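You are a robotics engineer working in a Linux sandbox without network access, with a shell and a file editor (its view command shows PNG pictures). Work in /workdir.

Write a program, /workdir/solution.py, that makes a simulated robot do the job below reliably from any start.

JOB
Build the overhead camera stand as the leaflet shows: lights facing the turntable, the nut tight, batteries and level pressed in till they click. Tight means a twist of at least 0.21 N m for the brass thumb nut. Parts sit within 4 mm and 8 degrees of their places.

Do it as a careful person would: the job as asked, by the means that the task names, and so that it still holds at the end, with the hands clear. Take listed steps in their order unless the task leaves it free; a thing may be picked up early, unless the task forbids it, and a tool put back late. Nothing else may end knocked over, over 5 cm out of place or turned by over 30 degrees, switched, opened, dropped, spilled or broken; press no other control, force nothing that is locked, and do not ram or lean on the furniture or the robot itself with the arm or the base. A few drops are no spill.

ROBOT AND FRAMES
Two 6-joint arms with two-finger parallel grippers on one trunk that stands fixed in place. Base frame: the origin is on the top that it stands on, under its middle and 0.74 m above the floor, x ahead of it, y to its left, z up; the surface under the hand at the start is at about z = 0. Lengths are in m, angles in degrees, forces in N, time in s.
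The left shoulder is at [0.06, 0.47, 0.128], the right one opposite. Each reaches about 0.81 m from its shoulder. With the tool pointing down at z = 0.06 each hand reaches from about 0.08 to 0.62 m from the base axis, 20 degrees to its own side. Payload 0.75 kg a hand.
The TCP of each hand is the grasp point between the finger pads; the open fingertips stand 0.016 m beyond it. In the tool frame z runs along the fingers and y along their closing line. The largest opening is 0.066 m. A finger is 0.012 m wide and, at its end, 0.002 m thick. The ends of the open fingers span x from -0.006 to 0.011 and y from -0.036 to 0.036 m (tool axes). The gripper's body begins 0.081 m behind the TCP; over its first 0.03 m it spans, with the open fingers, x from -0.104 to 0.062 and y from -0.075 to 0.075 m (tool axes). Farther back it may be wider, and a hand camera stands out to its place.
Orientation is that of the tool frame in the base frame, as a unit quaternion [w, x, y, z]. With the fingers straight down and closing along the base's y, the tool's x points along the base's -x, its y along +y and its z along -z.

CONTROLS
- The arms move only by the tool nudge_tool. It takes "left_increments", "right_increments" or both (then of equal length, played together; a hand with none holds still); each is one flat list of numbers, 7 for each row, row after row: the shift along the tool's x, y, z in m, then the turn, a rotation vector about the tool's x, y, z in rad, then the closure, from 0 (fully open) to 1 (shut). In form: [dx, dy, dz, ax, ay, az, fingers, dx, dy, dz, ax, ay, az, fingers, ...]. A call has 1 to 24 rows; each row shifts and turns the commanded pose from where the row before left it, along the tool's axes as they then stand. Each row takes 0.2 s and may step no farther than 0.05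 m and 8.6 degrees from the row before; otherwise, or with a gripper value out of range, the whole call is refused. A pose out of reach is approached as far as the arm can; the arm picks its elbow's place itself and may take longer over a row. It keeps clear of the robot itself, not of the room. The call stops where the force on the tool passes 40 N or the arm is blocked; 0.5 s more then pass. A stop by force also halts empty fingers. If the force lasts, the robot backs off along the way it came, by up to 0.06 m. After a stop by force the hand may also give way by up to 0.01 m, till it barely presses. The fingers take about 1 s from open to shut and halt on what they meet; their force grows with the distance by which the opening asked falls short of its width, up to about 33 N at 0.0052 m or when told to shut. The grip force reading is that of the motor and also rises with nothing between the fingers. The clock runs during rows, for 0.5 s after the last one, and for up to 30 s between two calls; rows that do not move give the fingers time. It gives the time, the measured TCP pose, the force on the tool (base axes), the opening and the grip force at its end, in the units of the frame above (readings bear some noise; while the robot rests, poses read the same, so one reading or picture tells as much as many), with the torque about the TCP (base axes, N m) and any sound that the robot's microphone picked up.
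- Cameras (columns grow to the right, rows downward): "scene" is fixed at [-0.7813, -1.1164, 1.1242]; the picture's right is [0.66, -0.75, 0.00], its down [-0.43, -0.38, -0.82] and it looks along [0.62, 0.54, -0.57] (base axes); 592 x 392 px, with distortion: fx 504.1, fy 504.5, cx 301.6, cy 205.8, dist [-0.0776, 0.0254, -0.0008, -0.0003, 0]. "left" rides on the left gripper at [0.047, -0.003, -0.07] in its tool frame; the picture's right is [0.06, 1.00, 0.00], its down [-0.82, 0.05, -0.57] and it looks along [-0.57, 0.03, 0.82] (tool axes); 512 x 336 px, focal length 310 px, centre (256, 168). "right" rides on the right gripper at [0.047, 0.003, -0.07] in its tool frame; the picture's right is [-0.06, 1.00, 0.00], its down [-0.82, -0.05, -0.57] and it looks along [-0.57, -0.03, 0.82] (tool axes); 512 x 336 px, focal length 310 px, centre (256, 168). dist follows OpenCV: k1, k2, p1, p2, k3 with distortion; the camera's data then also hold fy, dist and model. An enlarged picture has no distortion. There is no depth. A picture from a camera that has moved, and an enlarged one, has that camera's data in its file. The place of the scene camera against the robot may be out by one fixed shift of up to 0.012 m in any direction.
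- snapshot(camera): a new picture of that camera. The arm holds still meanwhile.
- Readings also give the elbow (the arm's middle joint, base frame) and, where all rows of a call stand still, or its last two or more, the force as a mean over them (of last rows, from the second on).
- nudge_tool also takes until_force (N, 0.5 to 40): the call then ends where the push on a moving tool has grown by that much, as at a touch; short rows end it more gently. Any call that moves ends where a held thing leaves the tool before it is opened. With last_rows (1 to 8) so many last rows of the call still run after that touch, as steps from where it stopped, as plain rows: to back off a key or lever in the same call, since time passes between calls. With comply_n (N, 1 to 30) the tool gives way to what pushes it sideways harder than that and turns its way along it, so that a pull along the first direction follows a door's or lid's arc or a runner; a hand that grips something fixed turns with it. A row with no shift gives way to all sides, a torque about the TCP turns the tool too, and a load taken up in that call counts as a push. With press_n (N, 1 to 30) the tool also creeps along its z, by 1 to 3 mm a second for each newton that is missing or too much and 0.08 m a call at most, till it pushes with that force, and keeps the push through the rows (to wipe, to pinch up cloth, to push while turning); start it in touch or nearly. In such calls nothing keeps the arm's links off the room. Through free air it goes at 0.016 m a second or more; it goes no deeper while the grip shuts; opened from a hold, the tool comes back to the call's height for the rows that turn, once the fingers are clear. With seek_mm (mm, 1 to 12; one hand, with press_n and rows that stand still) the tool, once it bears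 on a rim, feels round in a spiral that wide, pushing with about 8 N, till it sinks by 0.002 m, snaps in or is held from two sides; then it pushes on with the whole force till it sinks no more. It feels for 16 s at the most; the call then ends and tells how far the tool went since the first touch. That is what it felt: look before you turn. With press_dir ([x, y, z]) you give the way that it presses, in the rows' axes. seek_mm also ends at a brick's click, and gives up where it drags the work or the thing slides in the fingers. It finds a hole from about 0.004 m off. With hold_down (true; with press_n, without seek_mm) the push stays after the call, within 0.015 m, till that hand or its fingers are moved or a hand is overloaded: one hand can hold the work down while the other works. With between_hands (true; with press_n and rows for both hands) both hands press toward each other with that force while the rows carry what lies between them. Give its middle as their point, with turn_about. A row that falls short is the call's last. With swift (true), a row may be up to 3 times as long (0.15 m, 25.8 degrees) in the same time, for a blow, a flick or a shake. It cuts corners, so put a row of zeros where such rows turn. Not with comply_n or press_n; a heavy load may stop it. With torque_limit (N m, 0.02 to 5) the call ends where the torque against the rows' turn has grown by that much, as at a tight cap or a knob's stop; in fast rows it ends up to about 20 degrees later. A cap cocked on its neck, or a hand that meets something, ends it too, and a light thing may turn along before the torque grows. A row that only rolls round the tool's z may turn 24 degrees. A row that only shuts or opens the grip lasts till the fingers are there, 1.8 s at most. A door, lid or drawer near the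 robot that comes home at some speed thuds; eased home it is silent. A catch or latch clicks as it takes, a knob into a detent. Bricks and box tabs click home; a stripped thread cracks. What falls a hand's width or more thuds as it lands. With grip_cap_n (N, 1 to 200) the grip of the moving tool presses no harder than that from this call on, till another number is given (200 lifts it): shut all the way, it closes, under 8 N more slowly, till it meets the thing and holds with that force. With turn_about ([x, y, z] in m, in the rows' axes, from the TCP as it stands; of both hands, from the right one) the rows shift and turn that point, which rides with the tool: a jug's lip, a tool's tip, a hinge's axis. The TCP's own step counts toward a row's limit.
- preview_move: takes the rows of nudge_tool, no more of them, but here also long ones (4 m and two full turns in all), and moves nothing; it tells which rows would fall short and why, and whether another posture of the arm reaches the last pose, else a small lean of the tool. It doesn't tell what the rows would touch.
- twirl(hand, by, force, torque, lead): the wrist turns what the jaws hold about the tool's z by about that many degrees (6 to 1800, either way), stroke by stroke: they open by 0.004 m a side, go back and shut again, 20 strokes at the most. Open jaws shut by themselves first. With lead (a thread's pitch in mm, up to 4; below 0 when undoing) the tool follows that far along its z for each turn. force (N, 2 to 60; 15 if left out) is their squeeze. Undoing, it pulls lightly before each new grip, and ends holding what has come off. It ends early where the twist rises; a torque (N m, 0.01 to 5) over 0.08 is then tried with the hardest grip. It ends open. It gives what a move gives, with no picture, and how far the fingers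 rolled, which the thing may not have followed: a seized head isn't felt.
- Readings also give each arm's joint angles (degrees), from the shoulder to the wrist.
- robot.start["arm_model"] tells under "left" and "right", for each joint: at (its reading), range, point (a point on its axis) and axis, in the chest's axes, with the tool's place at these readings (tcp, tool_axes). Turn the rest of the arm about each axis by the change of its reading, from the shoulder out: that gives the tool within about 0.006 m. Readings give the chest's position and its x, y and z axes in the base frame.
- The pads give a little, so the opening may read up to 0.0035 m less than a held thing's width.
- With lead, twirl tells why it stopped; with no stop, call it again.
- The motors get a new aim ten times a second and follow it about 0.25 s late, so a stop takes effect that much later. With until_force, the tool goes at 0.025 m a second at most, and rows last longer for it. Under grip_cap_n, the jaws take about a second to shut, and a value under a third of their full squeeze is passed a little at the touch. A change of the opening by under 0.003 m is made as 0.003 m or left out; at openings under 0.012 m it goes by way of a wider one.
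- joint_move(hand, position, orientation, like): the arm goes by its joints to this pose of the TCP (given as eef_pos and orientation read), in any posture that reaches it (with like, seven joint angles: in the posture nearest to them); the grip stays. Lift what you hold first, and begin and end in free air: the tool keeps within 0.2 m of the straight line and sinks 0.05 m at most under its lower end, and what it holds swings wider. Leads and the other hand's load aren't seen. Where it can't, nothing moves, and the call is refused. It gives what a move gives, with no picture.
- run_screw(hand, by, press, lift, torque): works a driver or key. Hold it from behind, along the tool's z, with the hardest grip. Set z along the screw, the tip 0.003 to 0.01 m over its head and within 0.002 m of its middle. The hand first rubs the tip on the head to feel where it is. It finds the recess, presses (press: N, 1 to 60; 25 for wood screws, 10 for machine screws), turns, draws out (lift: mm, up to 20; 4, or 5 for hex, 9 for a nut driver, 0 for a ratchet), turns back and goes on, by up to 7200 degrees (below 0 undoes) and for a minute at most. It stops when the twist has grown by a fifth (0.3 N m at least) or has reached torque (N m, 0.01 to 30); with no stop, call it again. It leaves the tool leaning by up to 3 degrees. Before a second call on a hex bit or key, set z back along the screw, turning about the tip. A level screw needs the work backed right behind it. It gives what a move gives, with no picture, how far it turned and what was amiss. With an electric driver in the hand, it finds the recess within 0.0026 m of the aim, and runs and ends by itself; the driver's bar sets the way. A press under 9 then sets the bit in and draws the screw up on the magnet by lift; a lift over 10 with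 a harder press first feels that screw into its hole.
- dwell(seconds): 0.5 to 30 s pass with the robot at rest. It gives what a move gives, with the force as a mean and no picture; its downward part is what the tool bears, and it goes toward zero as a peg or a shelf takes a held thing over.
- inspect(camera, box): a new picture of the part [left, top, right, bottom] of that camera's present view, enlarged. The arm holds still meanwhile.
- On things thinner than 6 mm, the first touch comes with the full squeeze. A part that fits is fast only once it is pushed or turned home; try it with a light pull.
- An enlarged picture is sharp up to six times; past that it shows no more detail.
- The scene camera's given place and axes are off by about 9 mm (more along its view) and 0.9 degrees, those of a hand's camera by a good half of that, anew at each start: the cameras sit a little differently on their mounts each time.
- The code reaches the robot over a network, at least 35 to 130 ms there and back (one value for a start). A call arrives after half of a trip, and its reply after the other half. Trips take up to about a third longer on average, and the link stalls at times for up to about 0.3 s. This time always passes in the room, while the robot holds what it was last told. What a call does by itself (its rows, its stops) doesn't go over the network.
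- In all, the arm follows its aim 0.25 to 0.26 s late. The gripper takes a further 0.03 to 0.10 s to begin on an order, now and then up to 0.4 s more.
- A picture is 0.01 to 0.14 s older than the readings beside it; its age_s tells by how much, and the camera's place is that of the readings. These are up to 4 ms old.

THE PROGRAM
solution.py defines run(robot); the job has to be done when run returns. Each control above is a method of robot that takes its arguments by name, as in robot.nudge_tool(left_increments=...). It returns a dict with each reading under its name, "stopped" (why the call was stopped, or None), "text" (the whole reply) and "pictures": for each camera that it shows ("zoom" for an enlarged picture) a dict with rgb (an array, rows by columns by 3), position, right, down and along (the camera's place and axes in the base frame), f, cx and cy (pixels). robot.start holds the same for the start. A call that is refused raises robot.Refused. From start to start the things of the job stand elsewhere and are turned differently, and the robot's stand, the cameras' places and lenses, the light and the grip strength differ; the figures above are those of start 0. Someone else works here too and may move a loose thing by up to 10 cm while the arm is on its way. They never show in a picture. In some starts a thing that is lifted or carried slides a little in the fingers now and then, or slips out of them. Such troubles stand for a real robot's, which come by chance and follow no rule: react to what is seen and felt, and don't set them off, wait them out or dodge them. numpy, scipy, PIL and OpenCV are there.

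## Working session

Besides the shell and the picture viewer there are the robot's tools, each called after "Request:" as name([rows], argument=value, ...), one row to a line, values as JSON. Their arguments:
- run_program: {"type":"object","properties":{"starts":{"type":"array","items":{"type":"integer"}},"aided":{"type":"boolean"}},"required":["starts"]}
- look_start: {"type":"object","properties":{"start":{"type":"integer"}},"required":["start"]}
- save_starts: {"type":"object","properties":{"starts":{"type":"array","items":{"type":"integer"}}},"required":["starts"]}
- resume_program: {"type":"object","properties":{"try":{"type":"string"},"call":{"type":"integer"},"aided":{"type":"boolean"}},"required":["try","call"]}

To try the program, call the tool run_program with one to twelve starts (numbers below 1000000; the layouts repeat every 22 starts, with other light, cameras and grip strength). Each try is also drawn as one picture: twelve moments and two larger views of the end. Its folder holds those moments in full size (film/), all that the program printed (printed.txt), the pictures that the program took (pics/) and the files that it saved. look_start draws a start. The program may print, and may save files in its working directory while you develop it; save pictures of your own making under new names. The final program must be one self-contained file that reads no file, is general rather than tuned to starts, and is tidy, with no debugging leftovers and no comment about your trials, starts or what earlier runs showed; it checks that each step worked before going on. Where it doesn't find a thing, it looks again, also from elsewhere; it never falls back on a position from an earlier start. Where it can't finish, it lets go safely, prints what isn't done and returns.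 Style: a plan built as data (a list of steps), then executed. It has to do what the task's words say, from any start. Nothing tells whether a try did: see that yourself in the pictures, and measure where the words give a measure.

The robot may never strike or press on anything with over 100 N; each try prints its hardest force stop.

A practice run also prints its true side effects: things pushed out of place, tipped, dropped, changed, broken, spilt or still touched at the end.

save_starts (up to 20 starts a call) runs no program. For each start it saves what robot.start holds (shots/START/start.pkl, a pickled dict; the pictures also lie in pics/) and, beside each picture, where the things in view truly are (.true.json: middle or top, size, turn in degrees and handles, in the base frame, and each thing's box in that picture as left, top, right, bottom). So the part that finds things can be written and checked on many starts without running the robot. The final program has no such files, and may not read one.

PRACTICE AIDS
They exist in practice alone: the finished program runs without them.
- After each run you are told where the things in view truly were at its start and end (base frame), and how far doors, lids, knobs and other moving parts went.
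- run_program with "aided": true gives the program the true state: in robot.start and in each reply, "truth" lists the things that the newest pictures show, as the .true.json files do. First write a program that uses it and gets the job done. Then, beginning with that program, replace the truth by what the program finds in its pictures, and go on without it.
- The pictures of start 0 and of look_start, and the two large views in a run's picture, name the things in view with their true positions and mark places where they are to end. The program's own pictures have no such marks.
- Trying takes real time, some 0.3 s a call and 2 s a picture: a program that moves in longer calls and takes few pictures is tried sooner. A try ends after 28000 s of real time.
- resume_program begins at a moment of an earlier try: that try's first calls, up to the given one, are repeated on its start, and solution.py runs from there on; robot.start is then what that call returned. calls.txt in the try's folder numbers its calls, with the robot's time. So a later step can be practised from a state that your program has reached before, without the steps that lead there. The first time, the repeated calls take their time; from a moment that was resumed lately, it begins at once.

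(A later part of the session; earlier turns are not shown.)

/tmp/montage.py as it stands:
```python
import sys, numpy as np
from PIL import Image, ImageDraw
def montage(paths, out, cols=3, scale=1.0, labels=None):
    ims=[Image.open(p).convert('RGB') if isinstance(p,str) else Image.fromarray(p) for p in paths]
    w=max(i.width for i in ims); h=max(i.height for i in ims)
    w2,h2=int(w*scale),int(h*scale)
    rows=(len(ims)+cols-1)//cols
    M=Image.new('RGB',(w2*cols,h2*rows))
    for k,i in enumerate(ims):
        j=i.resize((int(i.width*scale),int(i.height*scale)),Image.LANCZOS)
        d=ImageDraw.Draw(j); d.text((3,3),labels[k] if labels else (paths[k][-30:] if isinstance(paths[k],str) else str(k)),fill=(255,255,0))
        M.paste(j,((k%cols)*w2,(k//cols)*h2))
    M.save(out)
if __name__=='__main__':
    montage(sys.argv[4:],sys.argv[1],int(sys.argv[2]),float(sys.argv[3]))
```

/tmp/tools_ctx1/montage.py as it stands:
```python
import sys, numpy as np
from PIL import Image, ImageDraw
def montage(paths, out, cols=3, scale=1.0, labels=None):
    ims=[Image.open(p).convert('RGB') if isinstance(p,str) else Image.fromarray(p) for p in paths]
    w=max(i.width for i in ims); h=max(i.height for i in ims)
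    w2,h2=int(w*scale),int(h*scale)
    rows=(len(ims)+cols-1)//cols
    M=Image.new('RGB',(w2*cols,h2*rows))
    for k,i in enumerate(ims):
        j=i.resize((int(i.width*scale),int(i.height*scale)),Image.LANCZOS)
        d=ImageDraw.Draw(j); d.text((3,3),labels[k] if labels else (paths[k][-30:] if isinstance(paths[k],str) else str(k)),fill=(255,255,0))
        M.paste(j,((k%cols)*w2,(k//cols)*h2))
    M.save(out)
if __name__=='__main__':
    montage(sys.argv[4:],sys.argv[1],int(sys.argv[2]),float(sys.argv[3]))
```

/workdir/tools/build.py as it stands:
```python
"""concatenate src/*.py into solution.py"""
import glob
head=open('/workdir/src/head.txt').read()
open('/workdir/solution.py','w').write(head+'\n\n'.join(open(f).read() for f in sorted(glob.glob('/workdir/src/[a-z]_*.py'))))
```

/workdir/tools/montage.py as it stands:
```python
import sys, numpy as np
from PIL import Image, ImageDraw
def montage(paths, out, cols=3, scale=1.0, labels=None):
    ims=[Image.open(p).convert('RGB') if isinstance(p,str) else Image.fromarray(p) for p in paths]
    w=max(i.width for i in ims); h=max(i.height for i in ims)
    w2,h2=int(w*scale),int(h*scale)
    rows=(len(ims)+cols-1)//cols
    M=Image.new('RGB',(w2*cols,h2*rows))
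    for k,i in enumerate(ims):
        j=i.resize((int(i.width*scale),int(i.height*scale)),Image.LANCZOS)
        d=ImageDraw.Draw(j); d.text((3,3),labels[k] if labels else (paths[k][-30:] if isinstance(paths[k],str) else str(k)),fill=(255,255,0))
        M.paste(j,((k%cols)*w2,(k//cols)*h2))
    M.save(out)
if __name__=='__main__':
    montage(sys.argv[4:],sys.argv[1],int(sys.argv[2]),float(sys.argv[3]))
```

```bash
cd /workdir && python3 tools/build.py && wc solution.py && awk 'length>120' solution.py | head && python3 -c "import ast;ast.parse(open('solution.py').read());print('ok')" && diff keep_050.py solution.py; grep -n "open(\|truth\|imwrite\|pickle\|DEBUG\|savez\|\.save(" solution.py | head -20
```

```text
  2850  17252 146074 solution.py
ok
1297c1297
<         for shape, pose in obstacles[1:]:
---
>         for shape, pose in obstacles[1:] + [self.feet[arm]]:
1651,1652c1651,1652
< def least_seen(cell, evidence, centre, width):
<     """A cluster of places, about width from centre or less, that the pictures have shown least."""
---
> def least_seen(cell, evidence, aims, centre, width):
>     """A cluster of places, about width from centre or less, that have been least shown and least aimed at."""
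1656a1657,1660
>     for aim in aims:
>         hope *= np.where(np.linalg.norm(points[..., None, :] - aim, axis=-1).min(-1) < 30, 0.2, 1)
>     for shape, pose in cell.fixtures[1:] + list(cell.feet.values()):
>         hope *= shape.distance(carry(inverse(pose), points.reshape(-1, 3))).reshape(hope.shape) > 5
1703c1707
<     shape, evidence, tried = thing.shape, list(evidence), []
---
>     shape, evidence, tried, aims = thing.shape, list(evidence), [], []
1717c1721,1722
<         picture = cell.observe(cell.free_arms(), least_seen(cell, evidence, centre, width), (), 700,
---
>         aims.append(least_seen(cell, evidence, aims, centre, width))
>         picture = cell.observe(cell.free_arms(), aims[-1], [each.picture for each in evidence[-1:]], 700,
1411:def in_the_open(cell, points):
1428:    heat = cv2.GaussianBlur(heat / np.sqrt(count) * in_the_open(cell, points), (0, 0),
1594:        possible = thing.kind is LEAFLET or in_the_open(self.cell, thing.middle())
1654:    hope = in_the_open(cell, points) / (1 + (np.linalg.norm((points - centre)[..., :2], axis=-1) / width) ** 4)
2549:        free = (np.minimum.accumulate(room) > min(room[0], 0) - 3) & in_the_open(cell, carry(poses, thing.shape.middle))
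```

```bash
cd /workdir && ls && ls runs | tail -20 && df -h . | tail -1
```

```text
__pycache__
keep_037.py
keep_044.py
keep_050.py
pics
runs
shots
solution.py
src
start0
tools
049_start125
049_start139
050_start142
050_start143
050_start144
050_start145
050_start146
050_start147
050_start148
050_start149
050_start150
050_start151
051_start148
052_start148
053_start133
053_start136
053_start145
053_start148
053_start16
053_start38
/dev/vda        252G   15G   67G  18% /
```

```bash
cd /workdir && cp solution.py keep_054.py && sed -n 1,60p solution.py && tail -120 solution.py
```

```text
"""Builds the overhead camera stand. Lengths are in mm, angles in degrees."""
from collections import Counter, namedtuple
from copy import copy
from functools import cached_property
from itertools import islice, product

import cv2
import numpy as np
from scipy.ndimage import label
from scipy.optimize import least_squares
from scipy.sparse.csgraph import dijkstra
from scipy.spatial import cKDTree
from scipy.spatial.transform import Rotation

# ---------------------------------------------------------------- rigid motions (mm, degrees)

DEG = np.pi / 180
UP = np.array([0.0, 0.0, 1.0])


def unit(v):
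    return v / np.maximum(np.linalg.norm(v, axis=-1, keepdims=True), 1e-12)


def grid(*axes):
    """All combinations of the given values, one to a row."""
    return np.stack(np.meshgrid(*axes, indexing="ij"), -1).reshape(-1, len(axes)).astype(float)


def shift(x=0.0, y=0.0, z=0.0):
    pose = np.zeros(np.broadcast(x, y, z).shape + (4, 4)) + np.eye(4)
    pose[..., 0, 3], pose[..., 1, 3], pose[..., 2, 3] = x, y, z
    return pose


def turn(axis, degrees):
    """A turn about the axis 'x', 'y' or 'z'."""
    j, k = {"x": (1, 2), "y": (2, 0), "z": (0, 1)}[axis]
    angle = np.asarray(degrees) * DEG
    pose = np.zeros(angle.shape + (4, 4)) + np.eye(4)
    pose[..., j, j] = pose[..., k, k] = np.cos(angle)
    pose[..., k, j], pose[..., j, k] = np.sin(angle), -np.sin(angle)
    return pose


def motion(step):
    """The pose for a shift step[:3] and a rotation vector step[3:]."""
    step = np.asarray(step, float)
    pose = shift(*step.T[:3])
    pose[..., :3, :3] = Rotation.from_rotvec(step[..., 3:], degrees=True).as_matrix()
    return pose


def step_of(pose):
    """The inverse of motion()."""
    return np.concatenate([pose[..., :3, 3], Rotation.from_matrix(pose[..., :3, :3]).as_rotvec(degrees=True)], -1)


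def inverse(pose):
    back = np.zeros_like(pose) + np.eye(4)
        return [step for step in PLAN if step.title not in self.parts or not self.parts[step.title].built]

    def seat_of(self, step):
        return Frame(step.seat, None, self.cell.base if step.on == "base" else self.parts[step.on])

    def part_for(self, step):
        """Of two like parts, a step takes the one on the side of its seat."""
        if step.title not in self.parts:
            side = (self.seat_of(step).world() - self.cell.base.world() @ shift(*PIN))[1, 3]
            spare = [each for each in self.cell.things if each.kind is step.kind and each not in self.parts.values()]
            self.parts[step.title] = max(spare, key=lambda thing: side * thing.middle()[1])
        return self.parts[step.title]

    def height_in_seat(self, step):
        """How high a step's part stands over its place; infinite if it isn't in line with it, or still held."""
        thing, seat = self.part_for(step), self.seat_of(step).world()
        twin = thing.twins[np.argmin(angle_between(thing.world() @ thing.twins, seat))]
        offset = step_of(inverse(seat) @ thing.world() @ twin)
        turned = np.linalg.norm(offset[3:5] if len(thing.twins) >= 12 else offset[3:])
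        if self.cell.holder(thing) or np.linalg.norm(offset[:2]) > 3 or turned > 9 or offset[2] < -9:
            return np.inf
        thing.turn_over(twin)
        return max(offset[2], 0)

    def clicks(self):
        return sum(arm.clicks for arm in self.cell.arms)

    def put_in(self, step):
        cell, seat = self.cell, self.seat_of(step)
        arm = bring(cell, self.part_for(step), seat.world(), step.mouth + 30)
        fitting = Fitting(cell, arm, seat, step.mouth, step.catch)
        cell.shunned.append(fitting.over(0))
        self.clicks_before[step.title], self.pushes[step.title] = self.clicks(), 0
        fitting.enter()
        fitting.lower()
        if step.tips is not None:
            seat.parent.pose = seat.parent.expected @ step.tips
        fitting.release()

    def click_in(self, step):
        """Pushes a part till it is heard to click, or till it is all the way down and stays so without a sound."""
        while True:
            height, pushes = self.height_in_seat(step), self.pushes[step.title]
            clicked = self.clicks() > self.clicks_before[step.title]
            if height < 2.5 if clicked else height < 0.6 and pushes >= 2:
                print(f"The {step.title} " + ("clicked in." if clicked else "is all the way down, but made no click."))
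                return
            if pushes == MOST_PUSHES or height > step.mouth:
                raise Trouble(f"the {step.title} doesn't click in")
            self.pushes[step.title] += 1
            push_home(self.cell, self.part_for(step), height)

    def carry_out(self, step):
        """Does what is left to do of a step, and checks that its part then sits in its place."""
        thing, on = self.part_for(step), self.seat_of(step).parent
        if self.height_in_seat(step) > step.catch + 2 or self.pushes[step.title] == MOST_PUSHES:
            self.put_in(step)
        height = self.height_in_seat(step)
        if height > (max(step.mouth - 6, step.catch + 1.5) if step.finish == "click" else step.catch + 2):
            raise Trouble(f"the {step.title} didn't stay in its seat")
        pose = inverse(on.world()) @ thing.world()
        thing.anchor(shift(z=max((step.seat - pose)[2, 3], 0)) @ pose, spread(SEATED), on)
        if step.finish == "tighten":
            tighten(self.cell, thing, step.seat)
        if step.finish == "click":
            self.click_in(step)
        if self.height_in_seat(step) > 2.5:
            raise Trouble(f"the {step.title} isn't down in its seat")
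        thing.built, thing.doubt = True, spread(SEATED)
        thing.expected = step.seat @ turn("z", heading(inverse(step.seat) @ thing.pose) * (len(thing.twins) >= 12))

    def inspect(self):
        """Centres the camera and looks the finished stand over."""
        self.centred = centre_tray(self.cell, self.parts["arm"])
        for step in PLAN:
            if step.kind in (TURNTABLE, WHITE_CARD, BLACK_CARD, DIFFUSER, BATTERY, CAMERA, LEVEL):
                examine(self.cell, self.parts[step.title])

    def work(self):
        """Goes through the plan, mending what goes wrong on the way."""
        trouble, troubles = None, Counter()
        while max(troubles.values(), default=0) <= MOST_TROUBLES:
            try:
                if trouble:
                    stubborn = self.undone() and troubles[len(self.undone())] % 4 == 3
                    mend(self.cell, trouble, self.part_for(self.undone()[0]) if stubborn else None)
                account_for(self.cell)
                trouble = None
                while self.undone():
                    self.carry_out(self.undone()[0])
                    self.cell.forget_setbacks()
                return self.inspect()
            except (Trouble, self.cell.robot.Refused) as caught:
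                print("Trouble:", caught)
                trouble = caught
                troubles[len(self.undone())] += 1
        raise Failure(f"too many troubles, the last: {trouble}")

    def stand_clear(self):
        """Puts down what the hands still hold and parks them."""
        for arm in self.cell.arms:
            try:
                withdraw(self.cell, arm)
                if arm.held:
                    lay_aside(self.cell, arm)
                self.cell.travel(arm, PARKED)
            except (Trouble, self.cell.robot.Refused) as trouble:
                print("Trouble:", trouble)


def run(robot):
    job = Job(robot)
    try:
        survey(job.cell)
        job.work()
    except (Failure, Trouble, robot.Refused) as failure:
        print("Giving up:", failure)
    job.stand_clear()
    left = [step.title for step in job.undone()] + ([] if job.centred else ["centring the camera"])
    print("Not done: " + ", ".join(left) if left else "The camera stand is built.")
```

Request:
run_program(starts=[152,153,154,155,156,157,158,159,160,170])

```text
start 152: the program ran to its end; ended at 2536 s after 1482 calls; force stops 0; side effects: none; picture: runs/054_start152/film.png
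truly, at the start (base frame, m): stand base middle [0.284, 0.002, 0.031], turned 2.0 degrees; turntable middle [0.184, -0.195, 0.014], turned -101.0 degrees; camera column middle [0.34, 0.488, 0.1], turned -71.0 degrees; camera arm middle [0.252, 0.237, 0.009], turned -63.0 degrees; small camera middle [0.026, -0.156, 0.025], turned 34.0 degrees; light post middle [0.288, 0.47, 0.046], turned -71.0 degrees; panel light middle [0.078, 0.121, 0.025], turned 29.0 degrees; daylight diffuser middle [0.224, -0.376, 0.038], turned -87.0 degrees; light post middle [0.392, 0.506, 0.046], turned -71.0 degrees; panel light middle [0.395, 0.213, 0.025], turned -168.0 degrees; daylight diffuser middle [0.268, -0.374, 0.038], turned -87.0 degrees; white bounce card middle [0.312, -0.371, 0.049], turned -87.0 degrees; black bounce card middle [0.356, -0.369, 0.049], turned -87.0 degrees; brass thumb nut middle [0.402, -0.188, 0.008], turned 26.0 degrees; bubble level middle [0.069, -0.095, 0.008], turned 33.0 degrees; light battery middle [0.264, 0.364, 0.007], turned -110.0 degrees
truly, at the end (base frame, m): stand base middle [0.284, 0.002, 0.031], turned 2.0 degrees; turntable middle [0.284, -0.026, 0.025], turned 26.0 degrees; camera column middle [0.283, 0.078, 0.105], turned -178.0 degrees; camera arm middle [0.284, 0.02, 0.179], turned 1.0 degrees; small camera middle [0.285, -0.028, 0.185], turned -180.0 degrees; light post middle [0.159, -0.029, 0.051], turned -88.0 degrees; panel light middle [0.149, -0.029, 0.1], turned 92.0 degrees; daylight diffuser middle [0.169, -0.029, 0.115], turned 92.0 degrees; panel light middle [0.42, -0.022, 0.1], turned -88.0 degrees; daylight diffuser middle [0.4, -0.023, 0.115], turned 92.0 degrees; white bounce card middle [0.209, 0.056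, 0.053], turned 37.0 degrees; black bounce card middle [0.355, 0.057, 0.054], turned -33.0 degrees; brass thumb nut middle [0.283, 0.077, 0.192], turned -52.0 degrees; bubble level middle [0.284, 0.027, 0.191], turned 4.0 degrees; light battery middle [0.439, -0.021, 0.113], turned 91.0 degrees; light battery middle [0.131, -0.03, 0.113], turned -88.0 degrees
The left battery clicked in.
The right battery clicked in.
The nut holds a twist of 0.38 N m.
The level clicked in.
The camera lies 0.2 mm to the side of its place.
The camera stand is built.

start 153: the program ran to its end; ended at 2417 s after 1472 calls; force stops 0; side effects: none; picture: runs/054_start153/film.png
truly, at the start (base frame, m): stand base middle [0.315, 0.0, 0.031], turned -94.0 degrees; turntable middle [0.244, -0.295, 0.014], turned -172.0 degrees; camera column middle [0.34, 0.302, 0.1], turned -81.0 degrees; camera arm middle [0.092, 0.156, 0.009], turned 11.0 degrees; small camera middle [0.214, -0.403, 0.025], turned 148.0 degrees; light post middle [0.285, 0.294, 0.046], turned -81.0 degrees; panel light middle [0.113, 0.315, 0.025], turned -107.0 degrees; daylight diffuser middle [0.359, -0.334, 0.038], turned -107.0 degrees; light post middle [0.394, 0.311, 0.046], turned -81.0 degrees; panel light middle [0.323, 0.473, 0.025], turned 4.0 degrees; daylight diffuser middle [0.401, -0.347, 0.038], turned -107.0 degrees; white bounce card middle [0.443, -0.36, 0.049], turned -107.0 degrees; black bounce card middle [0.485, -0.373, 0.049], turned -107.0 degrees; brass thumb nut middle [0.478, -0.218, 0.008], turned -115.0 degrees; bubble level middle [0.143, -0.33, 0.008], turned 0.0 degrees; light battery middle [0.581, 0.378, 0.007], turned 124.0 degrees
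truly, at the end (base frame, m): stand base middle [0.315, 0.0, 0.031], turned -94.0 degrees; turntable middle [0.288, 0.002, 0.025], turned 34.0 degrees; camera column middle [0.391, -0.005, 0.105], turned -94.0 degrees; camera arm middle [0.333, -0.001, 0.179], turned -95.0 degrees; small camera middle [0.286, 0.002, 0.185], turned 85.0 degrees; light post middle [0.279, -0.123, 0.051], turned 176.0 degrees; panel light middle [0.278, -0.133, 0.1], turned 176.0 degrees; daylight diffuser middle [0.296, 0.118, 0.115], turned 176.0 degrees; light post middle [0.296, 0.128, 0.051], turned 86.0 degrees; panel light middle [0.297, 0.137, 0.1], turned -4.0 degrees; daylight diffuser middle [0.28, -0.113, 0.115], turned -4.0 degrees; white bounce card middle [0.37, 0.066, 0.053], turned -59.0 degrees; black bounce card middle [0.362, -0.075, 0.054], turned 51.0 degrees; brass thumb nut middle [0.39, -0.006, 0.192], turned -35.0 degrees; bubble level middle [0.34, -0.002, 0.191], turned -152.0 degrees; light battery middle [0.298, 0.156, 0.113], turned -3.0 degrees
The left battery clicked in.
The right battery clicked in.
The nut holds a twist of 0.32 N m.
The level clicked in.
The camera lies 0.4 mm to the side of its place.
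The camera stand is built.

start 154: the program ran to its end; ended at 2362 s after 1389 calls; force stops 0; side effects: none; picture: runs/054_start154/film.png
truly, at the start (base frame, m): stand base middle [0.309, -0.063, 0.031], turned -88.0 degrees; turntable middle [0.075, -0.29, 0.014], turned 117.0 degrees; camera column middle [0.255, 0.37, 0.1], turned -93.0 degrees; camera arm middle [0.37, 0.149, 0.009], turned 93.0 degrees; small camera middle [0.487, -0.317, 0.025], turned 124.0 degrees; light post middle [0.2, 0.373, 0.046], turned -93.0 degrees; panel light middle [0.41, 0.427, 0.025], turned -120.0 degrees; daylight diffuser middle [0.278, -0.425, 0.038], turned -66.0 degrees; light post middle [0.31, 0.367, 0.046], turned -93.0 degrees; panel light middle [0.317, 0.243, 0.025], turned -170.0 degrees; daylight diffuser middle [0.318, -0.407, 0.038], turned -66.0 degrees; white bounce card middle [0.358, -0.389, 0.049], turned -66.0 degrees; black bounce card middle [0.398, -0.37, 0.049], turned -66.0 degrees; brass thumb nut middle [0.461, 0.026, 0.008], turned 109.0 degrees; bubble level middle [0.391, -0.267, 0.008], turned -7.0 degrees; light battery middle [0.298, 0.429, 0.007], turned 47.0 degrees
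truly, at the end (base frame, m): stand base middle [0.309, -0.063, 0.031], turned -88.0 degrees; turntable middle [0.281, -0.065, 0.025], turned 93.0 degrees; camera column middle [0.385, -0.06, 0.105], turned 92.0 degrees; camera arm middle [0.327, -0.062, 0.179], turned -88.0 degrees; small camera middle [0.279, -0.064, 0.185], turned 91.0 degrees; light post middle [0.276, 0.061, 0.051], turned -178.0 degrees; panel light middle [0.276, 0.071, 0.1], turned 2.0 degrees; daylight diffuser middle [0.287, -0.18, 0.115], turned -178.0 degrees; panel light middle [0.288, -0.2, 0.1], turned -178.0 degrees; daylight diffuser middle [0.276, 0.051, 0.115], turned 2.0 degrees; white bounce card middle [0.358, 0.011, 0.054], turned -53.0 degrees; black bounce card middle [0.362, -0.131, 0.053], turned 57.0 degrees; brass thumb nut middle [0.384, -0.06, 0.192], turned 112.0 degrees; bubble level middle [0.334, -0.062, 0.191], turned -128.0 degrees; light battery middle [0.275, 0.089, 0.113], turned -177.0 degrees; light battery middle [0.288, -0.218, 0.113], turned 2.0 degrees
Trouble: the left arm was stopped (out of reach)
Trouble: the left arm was stopped (out of reach)
The left battery clicked in.
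The right battery clicked in.
The nut holds a twist of 0.46 N m.
The level clicked in.
The camera lies 0.7 mm to the side of its place.
The camera stand is built.

start 155: the program ran to its end; ended at 2422 s after 1367 calls; force stops 0; side effects: none; picture: runs/054_start155/film.png
truly, at the start (base frame, m): stand base middle [0.249, -0.118, 0.031], turned -158.0 degrees; turntable middle [0.401, -0.369, 0.014], turned 47.0 degrees; camera column middle [0.352, 0.288, 0.1], turned -88.0 degrees; camera arm middle [0.131, 0.128, 0.009], turned 157.0 degrees; small camera middle [0.474, -0.198, 0.025], turned -92.0 degrees; light post middle [0.297, 0.287, 0.046], turned -88.0 degrees; panel light middle [0.183, 0.306, 0.025], turned -79.0 degrees; daylight diffuser middle [0.291, -0.54, 0.038], turned -87.0 degrees; light post middle [0.407, 0.29, 0.046], turned -88.0 degrees; panel light middle [0.385, 0.157, 0.025], turned -109.0 degrees; daylight diffuser middle [0.335, -0.537, 0.038], turned -87.0 degrees; white bounce card middle [0.379, -0.535, 0.049], turned -87.0 degrees; black bounce card middle [0.423, -0.533, 0.049], turned -87.0 degrees; brass thumb nut middle [0.464, -0.106, 0.008], turned 79.0 degrees; bubble level middle [0.295, -0.38, 0.008], turned -109.0 degrees; light battery middle [0.254, 0.189, 0.007], turned 164.0 degrees
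truly, at the end (base frame, m): stand base middle [0.249, -0.117, 0.031], turned -158.0 degrees; turntable middle [0.239, -0.092, 0.025], turned 80.0 degrees; camera column middle [0.277, -0.189, 0.105], turned -68.0 degrees; camera arm middle [0.255, -0.135, 0.179], turned -159.0 degrees; small camera middle [0.238, -0.09, 0.185], turned -159.0 degrees; panel light middle [0.364, -0.041, 0.1], turned -68.0 degrees; daylight diffuser middle [0.131, -0.134, 0.115], turned -68.0 degrees; light post middle [0.356, -0.045, 0.051], turned 22.0 degrees; panel light middle [0.113, -0.142, 0.1], turned 112.0 degrees; daylight diffuser middle [0.346, -0.049, 0.115], turned -68.0 degrees; white bounce card middle [0.332, -0.138, 0.053], turned 57.0 degrees; black bounce card middle [0.202, -0.189, 0.053], turned -13.0 degrees; brass thumb nut middle [0.275, -0.187, 0.192], turned -178.0 degrees; bubble level middle [0.257, -0.141, 0.191], turned 147.0 degrees; light battery middle [0.096, -0.149, 0.113], turned -68.0 degrees; light battery middle [0.381, -0.034, 0.113], turned 112.0 degrees
Trouble: the panel light is not where it was
The left battery clicked in.
The right battery clicked in.
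The nut holds a twist of 0.38 N m.
The level clicked in.
The camera lies 0.3 mm to the side of its place.
The camera stand is built.

start 156: the program ran to its end; ended at 2573 s after 1535 calls; force stops 0; side effects: none; picture: runs/054_start156/film.png
truly, at the start (base frame, m): stand base middle [0.272, -0.015, 0.031], turned -92.0 degrees; turntable middle [0.276, -0.27, 0.014], turned 178.0 degrees; camera column middle [0.361, 0.435, 0.1], turned -95.0 degrees; camera arm middle [0.298, 0.195, 0.009], turned -90.0 degrees; small camera middle [0.422, -0.426, 0.025], turned 78.0 degrees; light post middle [0.306, 0.44, 0.046], turned -95.0 degrees; panel light middle [0.29, 0.322, 0.025], turned 179.0 degrees; daylight diffuser middle [0.224, -0.391, 0.038], turned -87.0 degrees; light post middle [0.416, 0.43, 0.046], turned -95.0 degrees; panel light middle [0.147, 0.246, 0.025], turned -56.0 degrees; daylight diffuser middle [0.268, -0.388, 0.038], turned -87.0 degrees; white bounce card middle [0.312, -0.386, 0.049], turned -87.0 degrees; black bounce card middle [0.356, -0.384, 0.049], turned -87.0 degrees; brass thumb nut middle [0.266, -0.497, 0.008], turned -137.0 degrees; bubble level middle [0.37, -0.255, 0.008], turned -17.0 degrees; light battery middle [0.39, 0.307, 0.007], turned 79.0 degrees
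truly, at the end (base frame, m): stand base middle [0.272, -0.015, 0.031], turned -92.0 degrees; turntable middle [0.244, -0.015, 0.025], turned -46.0 degrees; camera column middle [0.348, -0.018, 0.105], turned -92.0 degrees; camera arm middle [0.29, -0.016, 0.179], turned -92.0 degrees; small camera middle [0.241, -0.015, 0.185], turned -92.0 degrees; light post middle [0.248, 0.111, 0.051], turned 178.0 degrees; panel light middle [0.248, 0.121, 0.1], turned -2.0 degrees; daylight diffuser middle [0.24, -0.13, 0.115], turned -2.0 degrees; light post middle [0.241, -0.141, 0.051], turned -2.0 degrees; panel light middle [0.24, -0.15, 0.1], turned 178.0 degrees; daylight diffuser middle [0.248, 0.101, 0.115], turned 178.0 degrees; white bounce card middle [0.327, 0.055, 0.054], turned 123.0 degrees; black bounce card middle [0.325, -0.091, 0.053], turned -127.0 degrees; brass thumb nut middle [0.346, -0.018, 0.192], turned 51.0 degrees; bubble level middle [0.297, -0.017, 0.191], turned 154.0 degrees; light battery middle [0.249, 0.139, 0.113], turned -2.0 degrees
The left battery clicked in.
The right battery clicked in.
The nut holds a twist of 0.38 N m.
The level clicked in.
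The camera lies 0.3 mm to the side of its place.
The camera stand is built.

start 157: the program ran to its end; ended at 2498 s after 1500 calls; force stops 0; side effects: none; picture: runs/054_start157/film.png
truly, at the start (base frame, m): stand base middle [0.258, -0.057, 0.031], turned 19.0 degrees; turntable middle [0.179, -0.339, 0.014], turned -14.0 degrees; camera column middle [0.278, 0.339, 0.1], turned -95.0 degrees; camera arm middle [0.338, 0.17, 0.009], turned -86.0 degrees; small camera middle [0.311, -0.509, 0.025], turned 61.0 degrees; light post middle [0.223, 0.344, 0.046], turned -95.0 degrees; panel light middle [0.354, 0.427, 0.025], turned -85.0 degrees; daylight diffuser middle [0.308, -0.404, 0.038], turned -92.0 degrees; light post middle [0.332, 0.334, 0.046], turned -95.0 degrees; panel light middle [0.573, 0.234, 0.025], turned 0.0 degrees; daylight diffuser middle [0.352, -0.406, 0.038], turned -92.0 degrees; white bounce card middle [0.396, -0.407, 0.049], turned -92.0 degrees; black bounce card middle [0.439, -0.409, 0.049], turned -92.0 degrees; brass thumb nut middle [0.349, -0.288, 0.008], turned 166.0 degrees; bubble level middle [0.533, -0.307, 0.008], turned 126.0 degrees; light battery middle [0.473, 0.142, 0.007], turned -178.0 degrees
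truly, at the end (base frame, m): stand base middle [0.258, -0.057, 0.031], turned 19.0 degrees; turntable middle [0.267, -0.083, 0.025], turned -76.0 degrees; camera column middle [0.234, 0.015, 0.105], turned -161.0 degrees; camera arm middle [0.252, -0.04, 0.179], turned 18.0 degrees; small camera middle [0.267, -0.086, 0.185], turned -163.0 degrees; light post middle [0.386, -0.042, 0.051], turned 109.0 degrees; panel light middle [0.395, -0.039, 0.1], turned -71.0 degrees; daylight diffuser middle [0.376, -0.046, 0.115], turned 109.0 degrees; light post middle [0.148, -0.124, 0.051], turned 19.0 degrees; panel light middle [0.139, -0.127, 0.1], turned 109.0 degrees; daylight diffuser middle [0.157, -0.12, 0.115], turned 109.0 degrees; white bounce card middle [0.169, -0.029, 0.053], turned -126.0 degrees; black bounce card middle [0.308, 0.013, 0.053], turned 164.0 degrees; brass thumb nut middle [0.235, 0.014, 0.192], turned -35.0 degrees; bubble level middle [0.25, -0.033, 0.191], turned 133.0 degrees; light battery middle [0.121, -0.133, 0.113], turned 109.0 degrees
The left battery clicked in.
The right battery clicked in.
The nut holds a twist of 0.42 N m.
The level clicked in.
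The camera lies 0.6 mm to the side of its place.
The camera stand is built.

start 158: the program ran to its end; ended at 2377 s after 1397 calls; force stops 0; side effects: none; picture: runs/054_start158/film.png
truly, at the start (base frame, m): stand base middle [0.318, 0.18, 0.031], turned -90.0 degrees; turntable middle [0.196, -0.046, 0.014], turned -177.0 degrees; camera column middle [0.225, 0.619, 0.1], turned -91.0 degrees; camera arm middle [0.306, 0.412, 0.009], turned -99.0 degrees; small camera middle [0.477, 0.078, 0.025], turned -170.0 degrees; light post middle [0.17, 0.62, 0.046], turned -91.0 degrees; panel light middle [0.403, 0.601, 0.025], turned -22.0 degrees; daylight diffuser middle [0.265, -0.231, 0.038], turned -79.0 degrees; light post middle [0.28, 0.618, 0.046], turned -91.0 degrees; panel light middle [0.417, 0.505, 0.025], turned 166.0 degrees; daylight diffuser middle [0.309, -0.223, 0.038], turned -79.0 degrees; white bounce card middle [0.352, -0.214, 0.049], turned -79.0 degrees; black bounce card middle [0.395, -0.206, 0.049], turned -79.0 degrees; brass thumb nut middle [0.537, -0.078, 0.008], turned -84.0 degrees; bubble level middle [0.5, -0.199, 0.008], turned -41.0 degrees; light battery middle [0.211, 0.514, 0.007], turned -177.0 degrees
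truly, at the end (base frame, m): stand base middle [0.317, 0.18, 0.031], turned -90.0 degrees; turntable middle [0.29, 0.181, 0.025], turned 69.0 degrees; camera column middle [0.394, 0.179, 0.105], turned -90.0 degrees; camera arm middle [0.336, 0.179, 0.179], turned -91.0 degrees; small camera middle [0.288, 0.18, 0.185], turned 88.0 degrees; light post middle [0.29, 0.306, 0.051], turned 0.0 degrees; panel light middle [0.29, 0.315, 0.1], turned 0.0 degrees; daylight diffuser middle [0.29, 0.064, 0.115], turned 0.0 degrees; light post middle [0.29, 0.054, 0.051], turned 90.0 degrees; panel light middle [0.29, 0.045, 0.1], turned -180.0 degrees; daylight diffuser middle [0.29, 0.295, 0.115], turned 0.0 degrees; white bounce card middle [0.373, 0.254, 0.053], turned -55.0 degrees; black bounce card middle [0.373, 0.106, 0.053], turned -125.0 degrees; brass thumb nut middle [0.392, 0.178, 0.192], turned 159.0 degrees; bubble level middle [0.342, 0.179, 0.191], turned -24.0 degrees; light battery middle [0.29, 0.334, 0.113], turned -180.0 degrees
The left battery clicked in.
The right battery clicked in.
The nut holds a twist of 0.38 N m.
The level clicked in.
The camera lies 0.6 mm to the side of its place.
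The camera stand is built.

start 159: the program ran to its end; ended at 2453 s after 1421 calls; force stops 0; side effects: none; picture: runs/054_start159/film.png
truly, at the start (base frame, m): stand base middle [0.333, 0.038, 0.031], turned 87.0 degrees; turntable middle [0.216, -0.233, 0.014], turned -100.0 degrees; camera column middle [0.397, 0.474, 0.1], turned -79.0 degrees; camera arm middle [-0.01, 0.159, 0.009], turned 154.0 degrees; small camera middle [0.102, -0.213, 0.025], turned -70.0 degrees; light post middle [0.343, 0.464, 0.046], turned -79.0 degrees; panel light middle [0.156, -0.038, 0.025], turned -127.0 degrees; daylight diffuser middle [0.255, -0.364, 0.038], turned -102.0 degrees; light post middle [0.451, 0.485, 0.046], turned -79.0 degrees; panel light middle [0.473, 0.373, 0.025], turned -130.0 degrees; daylight diffuser middle [0.298, -0.373, 0.038], turned -102.0 degrees; white bounce card middle [0.341, -0.382, 0.049], turned -102.0 degrees; black bounce card middle [0.384, -0.391, 0.049], turned -102.0 degrees; brass thumb nut middle [0.376, -0.204, 0.008], turned 90.0 degrees; bubble level middle [0.503, -0.254, 0.008], turned -133.0 degrees; light battery middle [0.125, 0.074, 0.007], turned -41.0 degrees
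truly, at the end (base frame, m): stand base middle [0.333, 0.038, 0.031], turned 87.0 degrees; turntable middle [0.361, 0.037, 0.025], turned 85.0 degrees; camera column middle [0.257, 0.042, 0.105], turned 177.0 degrees; camera arm middle [0.315, 0.039, 0.179], turned 86.0 degrees; small camera middle [0.362, 0.036, 0.185], turned 86.0 degrees; panel light middle [0.353, -0.099, 0.1], turned 177.0 degrees; daylight diffuser middle [0.368, 0.152, 0.115], turned 177.0 degrees; light post middle [0.368, 0.162, 0.051], turned -3.0 degrees; panel light middle [0.369, 0.172, 0.1], turned -3.0 degrees; daylight diffuser middle [0.354, -0.079, 0.115], turned -3.0 degrees; white bounce card middle [0.277, -0.031, 0.054], turned 121.0 degrees; black bounce card middle [0.288, 0.112, 0.053], turned 52.0 degrees; brass thumb nut middle [0.259, 0.042, 0.192], turned 32.0 degrees; bubble level middle [0.308, 0.039, 0.191], turned -174.0 degrees; light battery middle [0.352, -0.117, 0.113], turned 177.0 degrees; light battery middle [0.37, 0.19, 0.113], turned 177.0 degrees
Trouble: the turntable is not where it was
The left battery clicked in.
The right battery clicked in.
The nut holds a twist of 0.43 N m.
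The level clicked in.
The camera lies 0.7 mm to the side of its place.
The camera stand is built.

start 160: the program ran to its end; ended at 2889 s after 1631 calls; force stops 0; side effects: none; picture: runs/054_start160/film.png
truly, at the start (base frame, m): stand base middle [0.312, -0.019, 0.031], turned -90.0 degrees; turntable middle [0.134, -0.255, 0.014], turned 105.0 degrees; camera column middle [0.261, 0.434, 0.1], turned -101.0 degrees; camera arm middle [0.091, 0.234, 0.009], turned 154.0 degrees; small camera middle [0.469, -0.005, 0.025], turned -158.0 degrees; light post middle [0.207, 0.445, 0.046], turned -101.0 degrees; panel light middle [0.229, 0.254, 0.025], turned -39.0 degrees; daylight diffuser middle [0.303, -0.427, 0.038], turned -78.0 degrees; light post middle [0.315, 0.423, 0.046], turned -101.0 degrees; panel light middle [0.47, 0.321, 0.025], turned -150.0 degrees; daylight diffuser middle [0.346, -0.418, 0.038], turned -78.0 degrees; white bounce card middle [0.389, -0.409, 0.049], turned -78.0 degrees; black bounce card middle [0.433, -0.399, 0.049], turned -78.0 degrees; brass thumb nut middle [0.169, -0.068, 0.008], turned 126.0 degrees; light battery middle [0.43, 0.211, 0.007], turned -10.0 degrees; light battery middle [0.34, 0.333, 0.007], turned -20.0 degrees
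truly, at the end (base frame, m): stand base middle [0.312, -0.019, 0.031], turned -90.0 degrees; turntable middle [0.284, -0.019, 0.025], turned -135.0 degrees; camera column middle [0.388, -0.02, 0.105], turned -90.0 degrees; camera arm middle [0.33, -0.021, 0.179], turned -91.0 degrees; small camera middle [0.281, -0.02, 0.185], turned 89.0 degrees; light post middle [0.284, 0.107, 0.051], turned 0.0 degrees; panel light middle [0.284, 0.116, 0.1], turned 0.0 degrees; daylight diffuser middle [0.285, 0.097, 0.115], turned 0.0 degrees; white bounce card middle [0.367, 0.055, 0.053], turned 125.0 degrees; black bounce card middle [0.367, -0.093, 0.053], turned -125.0 degrees; brass thumb nut middle [0.386, -0.021, 0.192], turned -159.0 degrees; bubble level middle [0.337, -0.021, 0.191], turned -45.0 degrees; light battery middle [0.284, 0.135, 0.113], turned 0.0 degrees; card block middle [0.371, -0.413, 0.014], turned -78.0 degrees; post block middle [0.26, 0.434, 0.015], turned -11.0 degrees
The left battery clicked in.
Trouble: the light battery is not where it was
The right battery clicked in.
Trouble: the left arm was stopped (stopped in row 9 (left hand): the held thing left the tool; the commanded pose is now the measured one)
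Trouble: the arm didn't stay in its seat
The nut holds a twist of 0.45 N m.
The level clicked in.
The camera lies 0.7 mm to the side of its place.
The camera stand is built.

start 170: the program ran to its end; ended at 2508 s after 1468 calls; force stops 0; side effects: none; picture: runs/054_start170/film.png
truly, at the start (base frame, m): stand base middle [0.281, 0.116, 0.031], turned -94.0 degrees; turntable middle [0.101, -0.146, 0.014], turned 85.0 degrees; camera column middle [0.364, 0.57, 0.1], turned -57.0 degrees; camera arm middle [0.268, 0.354, 0.009], turned -87.0 degrees; small camera middle [0.349, -0.112, 0.025], turned 173.0 degrees; light post middle [0.318, 0.539, 0.046], turned -57.0 degrees; panel light middle [0.225, 0.487, 0.025], turned 140.0 degrees; daylight diffuser middle [0.231, -0.244, 0.038], turned -92.0 degrees; light post middle [0.41, 0.6, 0.046], turned -57.0 degrees; panel light middle [0.104, 0.329, 0.025], turned 80.0 degrees; daylight diffuser middle [0.275, -0.246, 0.038], turned -92.0 degrees; white bounce card middle [0.319, -0.248, 0.049], turned -92.0 degrees; black bounce card middle [0.363, -0.249, 0.049], turned -92.0 degrees; brass thumb nut middle [0.092, -0.288, 0.008], turned 87.0 degrees; bubble level middle [0.113, 0.225, 0.008], turned -124.0 degrees; light battery middle [0.423, 0.403, 0.007], turned 105.0 degrees
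truly, at the end (base frame, m): stand base middle [0.281, 0.116, 0.031], turned -94.0 degrees; turntable middle [0.253, 0.118, 0.025], turned -35.0 degrees; camera column middle [0.357, 0.109, 0.105], turned 176.0 degrees; camera arm middle [0.299, 0.113, 0.179], turned -95.0 degrees; small camera middle [0.251, 0.117, 0.185], turned -95.0 degrees; light post middle [0.244, -0.008, 0.051], turned -94.0 degrees; panel light middle [0.262, 0.253, 0.1], turned -4.0 degrees; daylight diffuser middle [0.261, 0.233, 0.115], turned -4.0 degrees; light post middle [0.262, 0.243, 0.051], turned -94.0 degrees; panel light middle [0.244, -0.018, 0.1], turned 176.0 degrees; daylight diffuser middle [0.246, 0.002, 0.115], turned -4.0 degrees; white bounce card middle [0.339, 0.183, 0.054], turned 121.0 degrees; black bounce card middle [0.331, 0.038, 0.053], turned 51.0 degrees; brass thumb nut middle [0.355, 0.108, 0.192], turned 154.0 degrees; bubble level middle [0.305, 0.112, 0.191], turned 32.0 degrees; light battery middle [0.264, 0.271, 0.113], turned -4.0 degrees
Trouble: the turntable is not where it was
The left battery clicked in.
The right battery clicked in.
The nut holds a twist of 0.34 N m.
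The level clicked in.
The camera lies 0.3 mm to the side of its place.
The camera stand is built.
```

```bash
cd /workdir; cmp solution.py keep_054.py && echo same; ls runs/054_start160 runs/054_start160/film; python3 tools/montage.py /tmp/end054a.png 3 0.8 runs/054_start15[2-7]/film/11_*.png; python3 tools/montage.py /tmp/end054b.png 2 0.8 runs/054_start15[89]/film/11_*.png runs/054_start1[67]0/film/11_*.png; python3 -c "
from PIL import Image
for f in ['/tmp/end054a.png','/tmp/end054b.png','runs/054_start160/film.png']: print(Image.open(f).size)"
```

```text
same
runs/054_start160:
calls.txt
film
film.png
pics
printed.txt
solution.py

runs/054_start160/film:
00_0s.png
01_58s.png
02_111s.png
03_284s.png
04_442s.png
05_681s.png
06_936s.png
07_1160s.png
08_1433s.png
09_1957s.png
10_2407s.png
11_2889s.png
(1536, 640)
(1024, 640)
(1280, 1000)
```

```bash
cd /workdir && grep -n "^PLAN" -B22 -A32 solution.py
```

```text
2678-    """Nudges the tray over the turntable, for the column and the arm have play. Tells whether it is there.
2679-
2680-    The tray springs back a little, so each push goes farther by what the last one fell short.
2681-    """
2682-    aside, extra = tray_aside(cell, bracket), 1.0
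2683-    for tolerance in (1.3, 1.6, 1.8, 2.0, 2.0):
2684-        if abs(aside) < tolerance:
2685-            break
2686-        sense = -np.sign(aside)
2687-        nudge_tray(cell, bracket, sense * (abs(aside) + extra))
2688-        aside = tray_aside(cell, bracket)
2689-        extra = np.clip(extra - 0.8 * sense * aside, 0, 7)
2690-    print(f"The camera lies {abs(aside):.1f} mm to the side of its place.")
2691-    return abs(aside) < 2.5
2692-
2693-
2694-# ---------------------------------------------------------------- the plan
2695-
2696-# A part goes to its seat on an earlier part. It meets the seat's mouth, and then a catch or thread, that much higher.
2697-# A light sits loosely on its post, and tips back under a battery's weight.
2698-Step = namedtuple("Step", "title kind on seat mouth finish catch tips", defaults=[None, 0, None])
2699-TIPS_BACK = shift(z=-18) @ turn("x", 5.5) @ shift(z=18)
2700:PLAN = [
2701-    Step("turntable", TURNTABLE, "base", shift(*PIN, 11), 8),
2702-    Step("white card", WHITE_CARD, "base", shift(-72, 52.5, 11) @ turn("z", 35), 14),
2703-    Step("black card", BLACK_CARD, "base", shift(72, 52.5, 11) @ turn("z", -35), 14),
2704-    Step("left post", POST, "base", shift(-125, -27.5, 11), 25),
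2705-    Step("right post", POST, "base", shift(125, -27.5, 11), 25),
2706-    Step("left light", LIGHT, "left post", shift(z=64) @ turn("z", -90), 16),
2707-    Step("right light", LIGHT, "right post", shift(z=64) @ turn("z", 90), 16),
2708-    Step("left diffuser", DIFFUSER, "left light", shift(0, 15.9, 5.2), 45),
2709-    Step("right diffuser", DIFFUSER, "right light", shift(0, 15.9, 5.2), 45),
2710-    Step("left battery", BATTERY, "left light", shift(0, -23.5, 12), 24, "click", 8, TIPS_BACK),
2711-    Step("right battery", BATTERY, "right light", shift(0, -23.5, 12), 24, "click", 8, TIPS_BACK),
2712-    Step("column", COLUMN, "base", shift(0, 77.5, 11), 50),
2713-    Step("arm", BRACKET, "column", shift(z=161.5) @ turn("z", 180), 26),
2714-    Step("nut", NUT, "column", shift(z=173.5), 13.5, "tighten", 6.5),
2715-    Step("camera", CAMERA, "arm", shift(0, 105, -10), 22),
2716-    Step("level", LEVEL, "arm", shift(0, 50, 12), 5, "click", 3),
2717-]
2718-
2719-
2720-# ---------------------------------------------------------------- carrying the plan out
2721-
2722-MOST_TROUBLES, MOST_PUSHES = 12, 3
2723-
2724-
2725-class Job:
2726-    def __init__(self, robot):
2727-        self.cell, self.parts, self.centred = Cell(robot), {}, False
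2728-        self.clicks_before, self.pushes = Counter(), Counter()
2729-
2730-    def undone(self):
2731-        return [step for step in PLAN if step.title not in self.parts or not self.parts[step.title].built]
2732-
```

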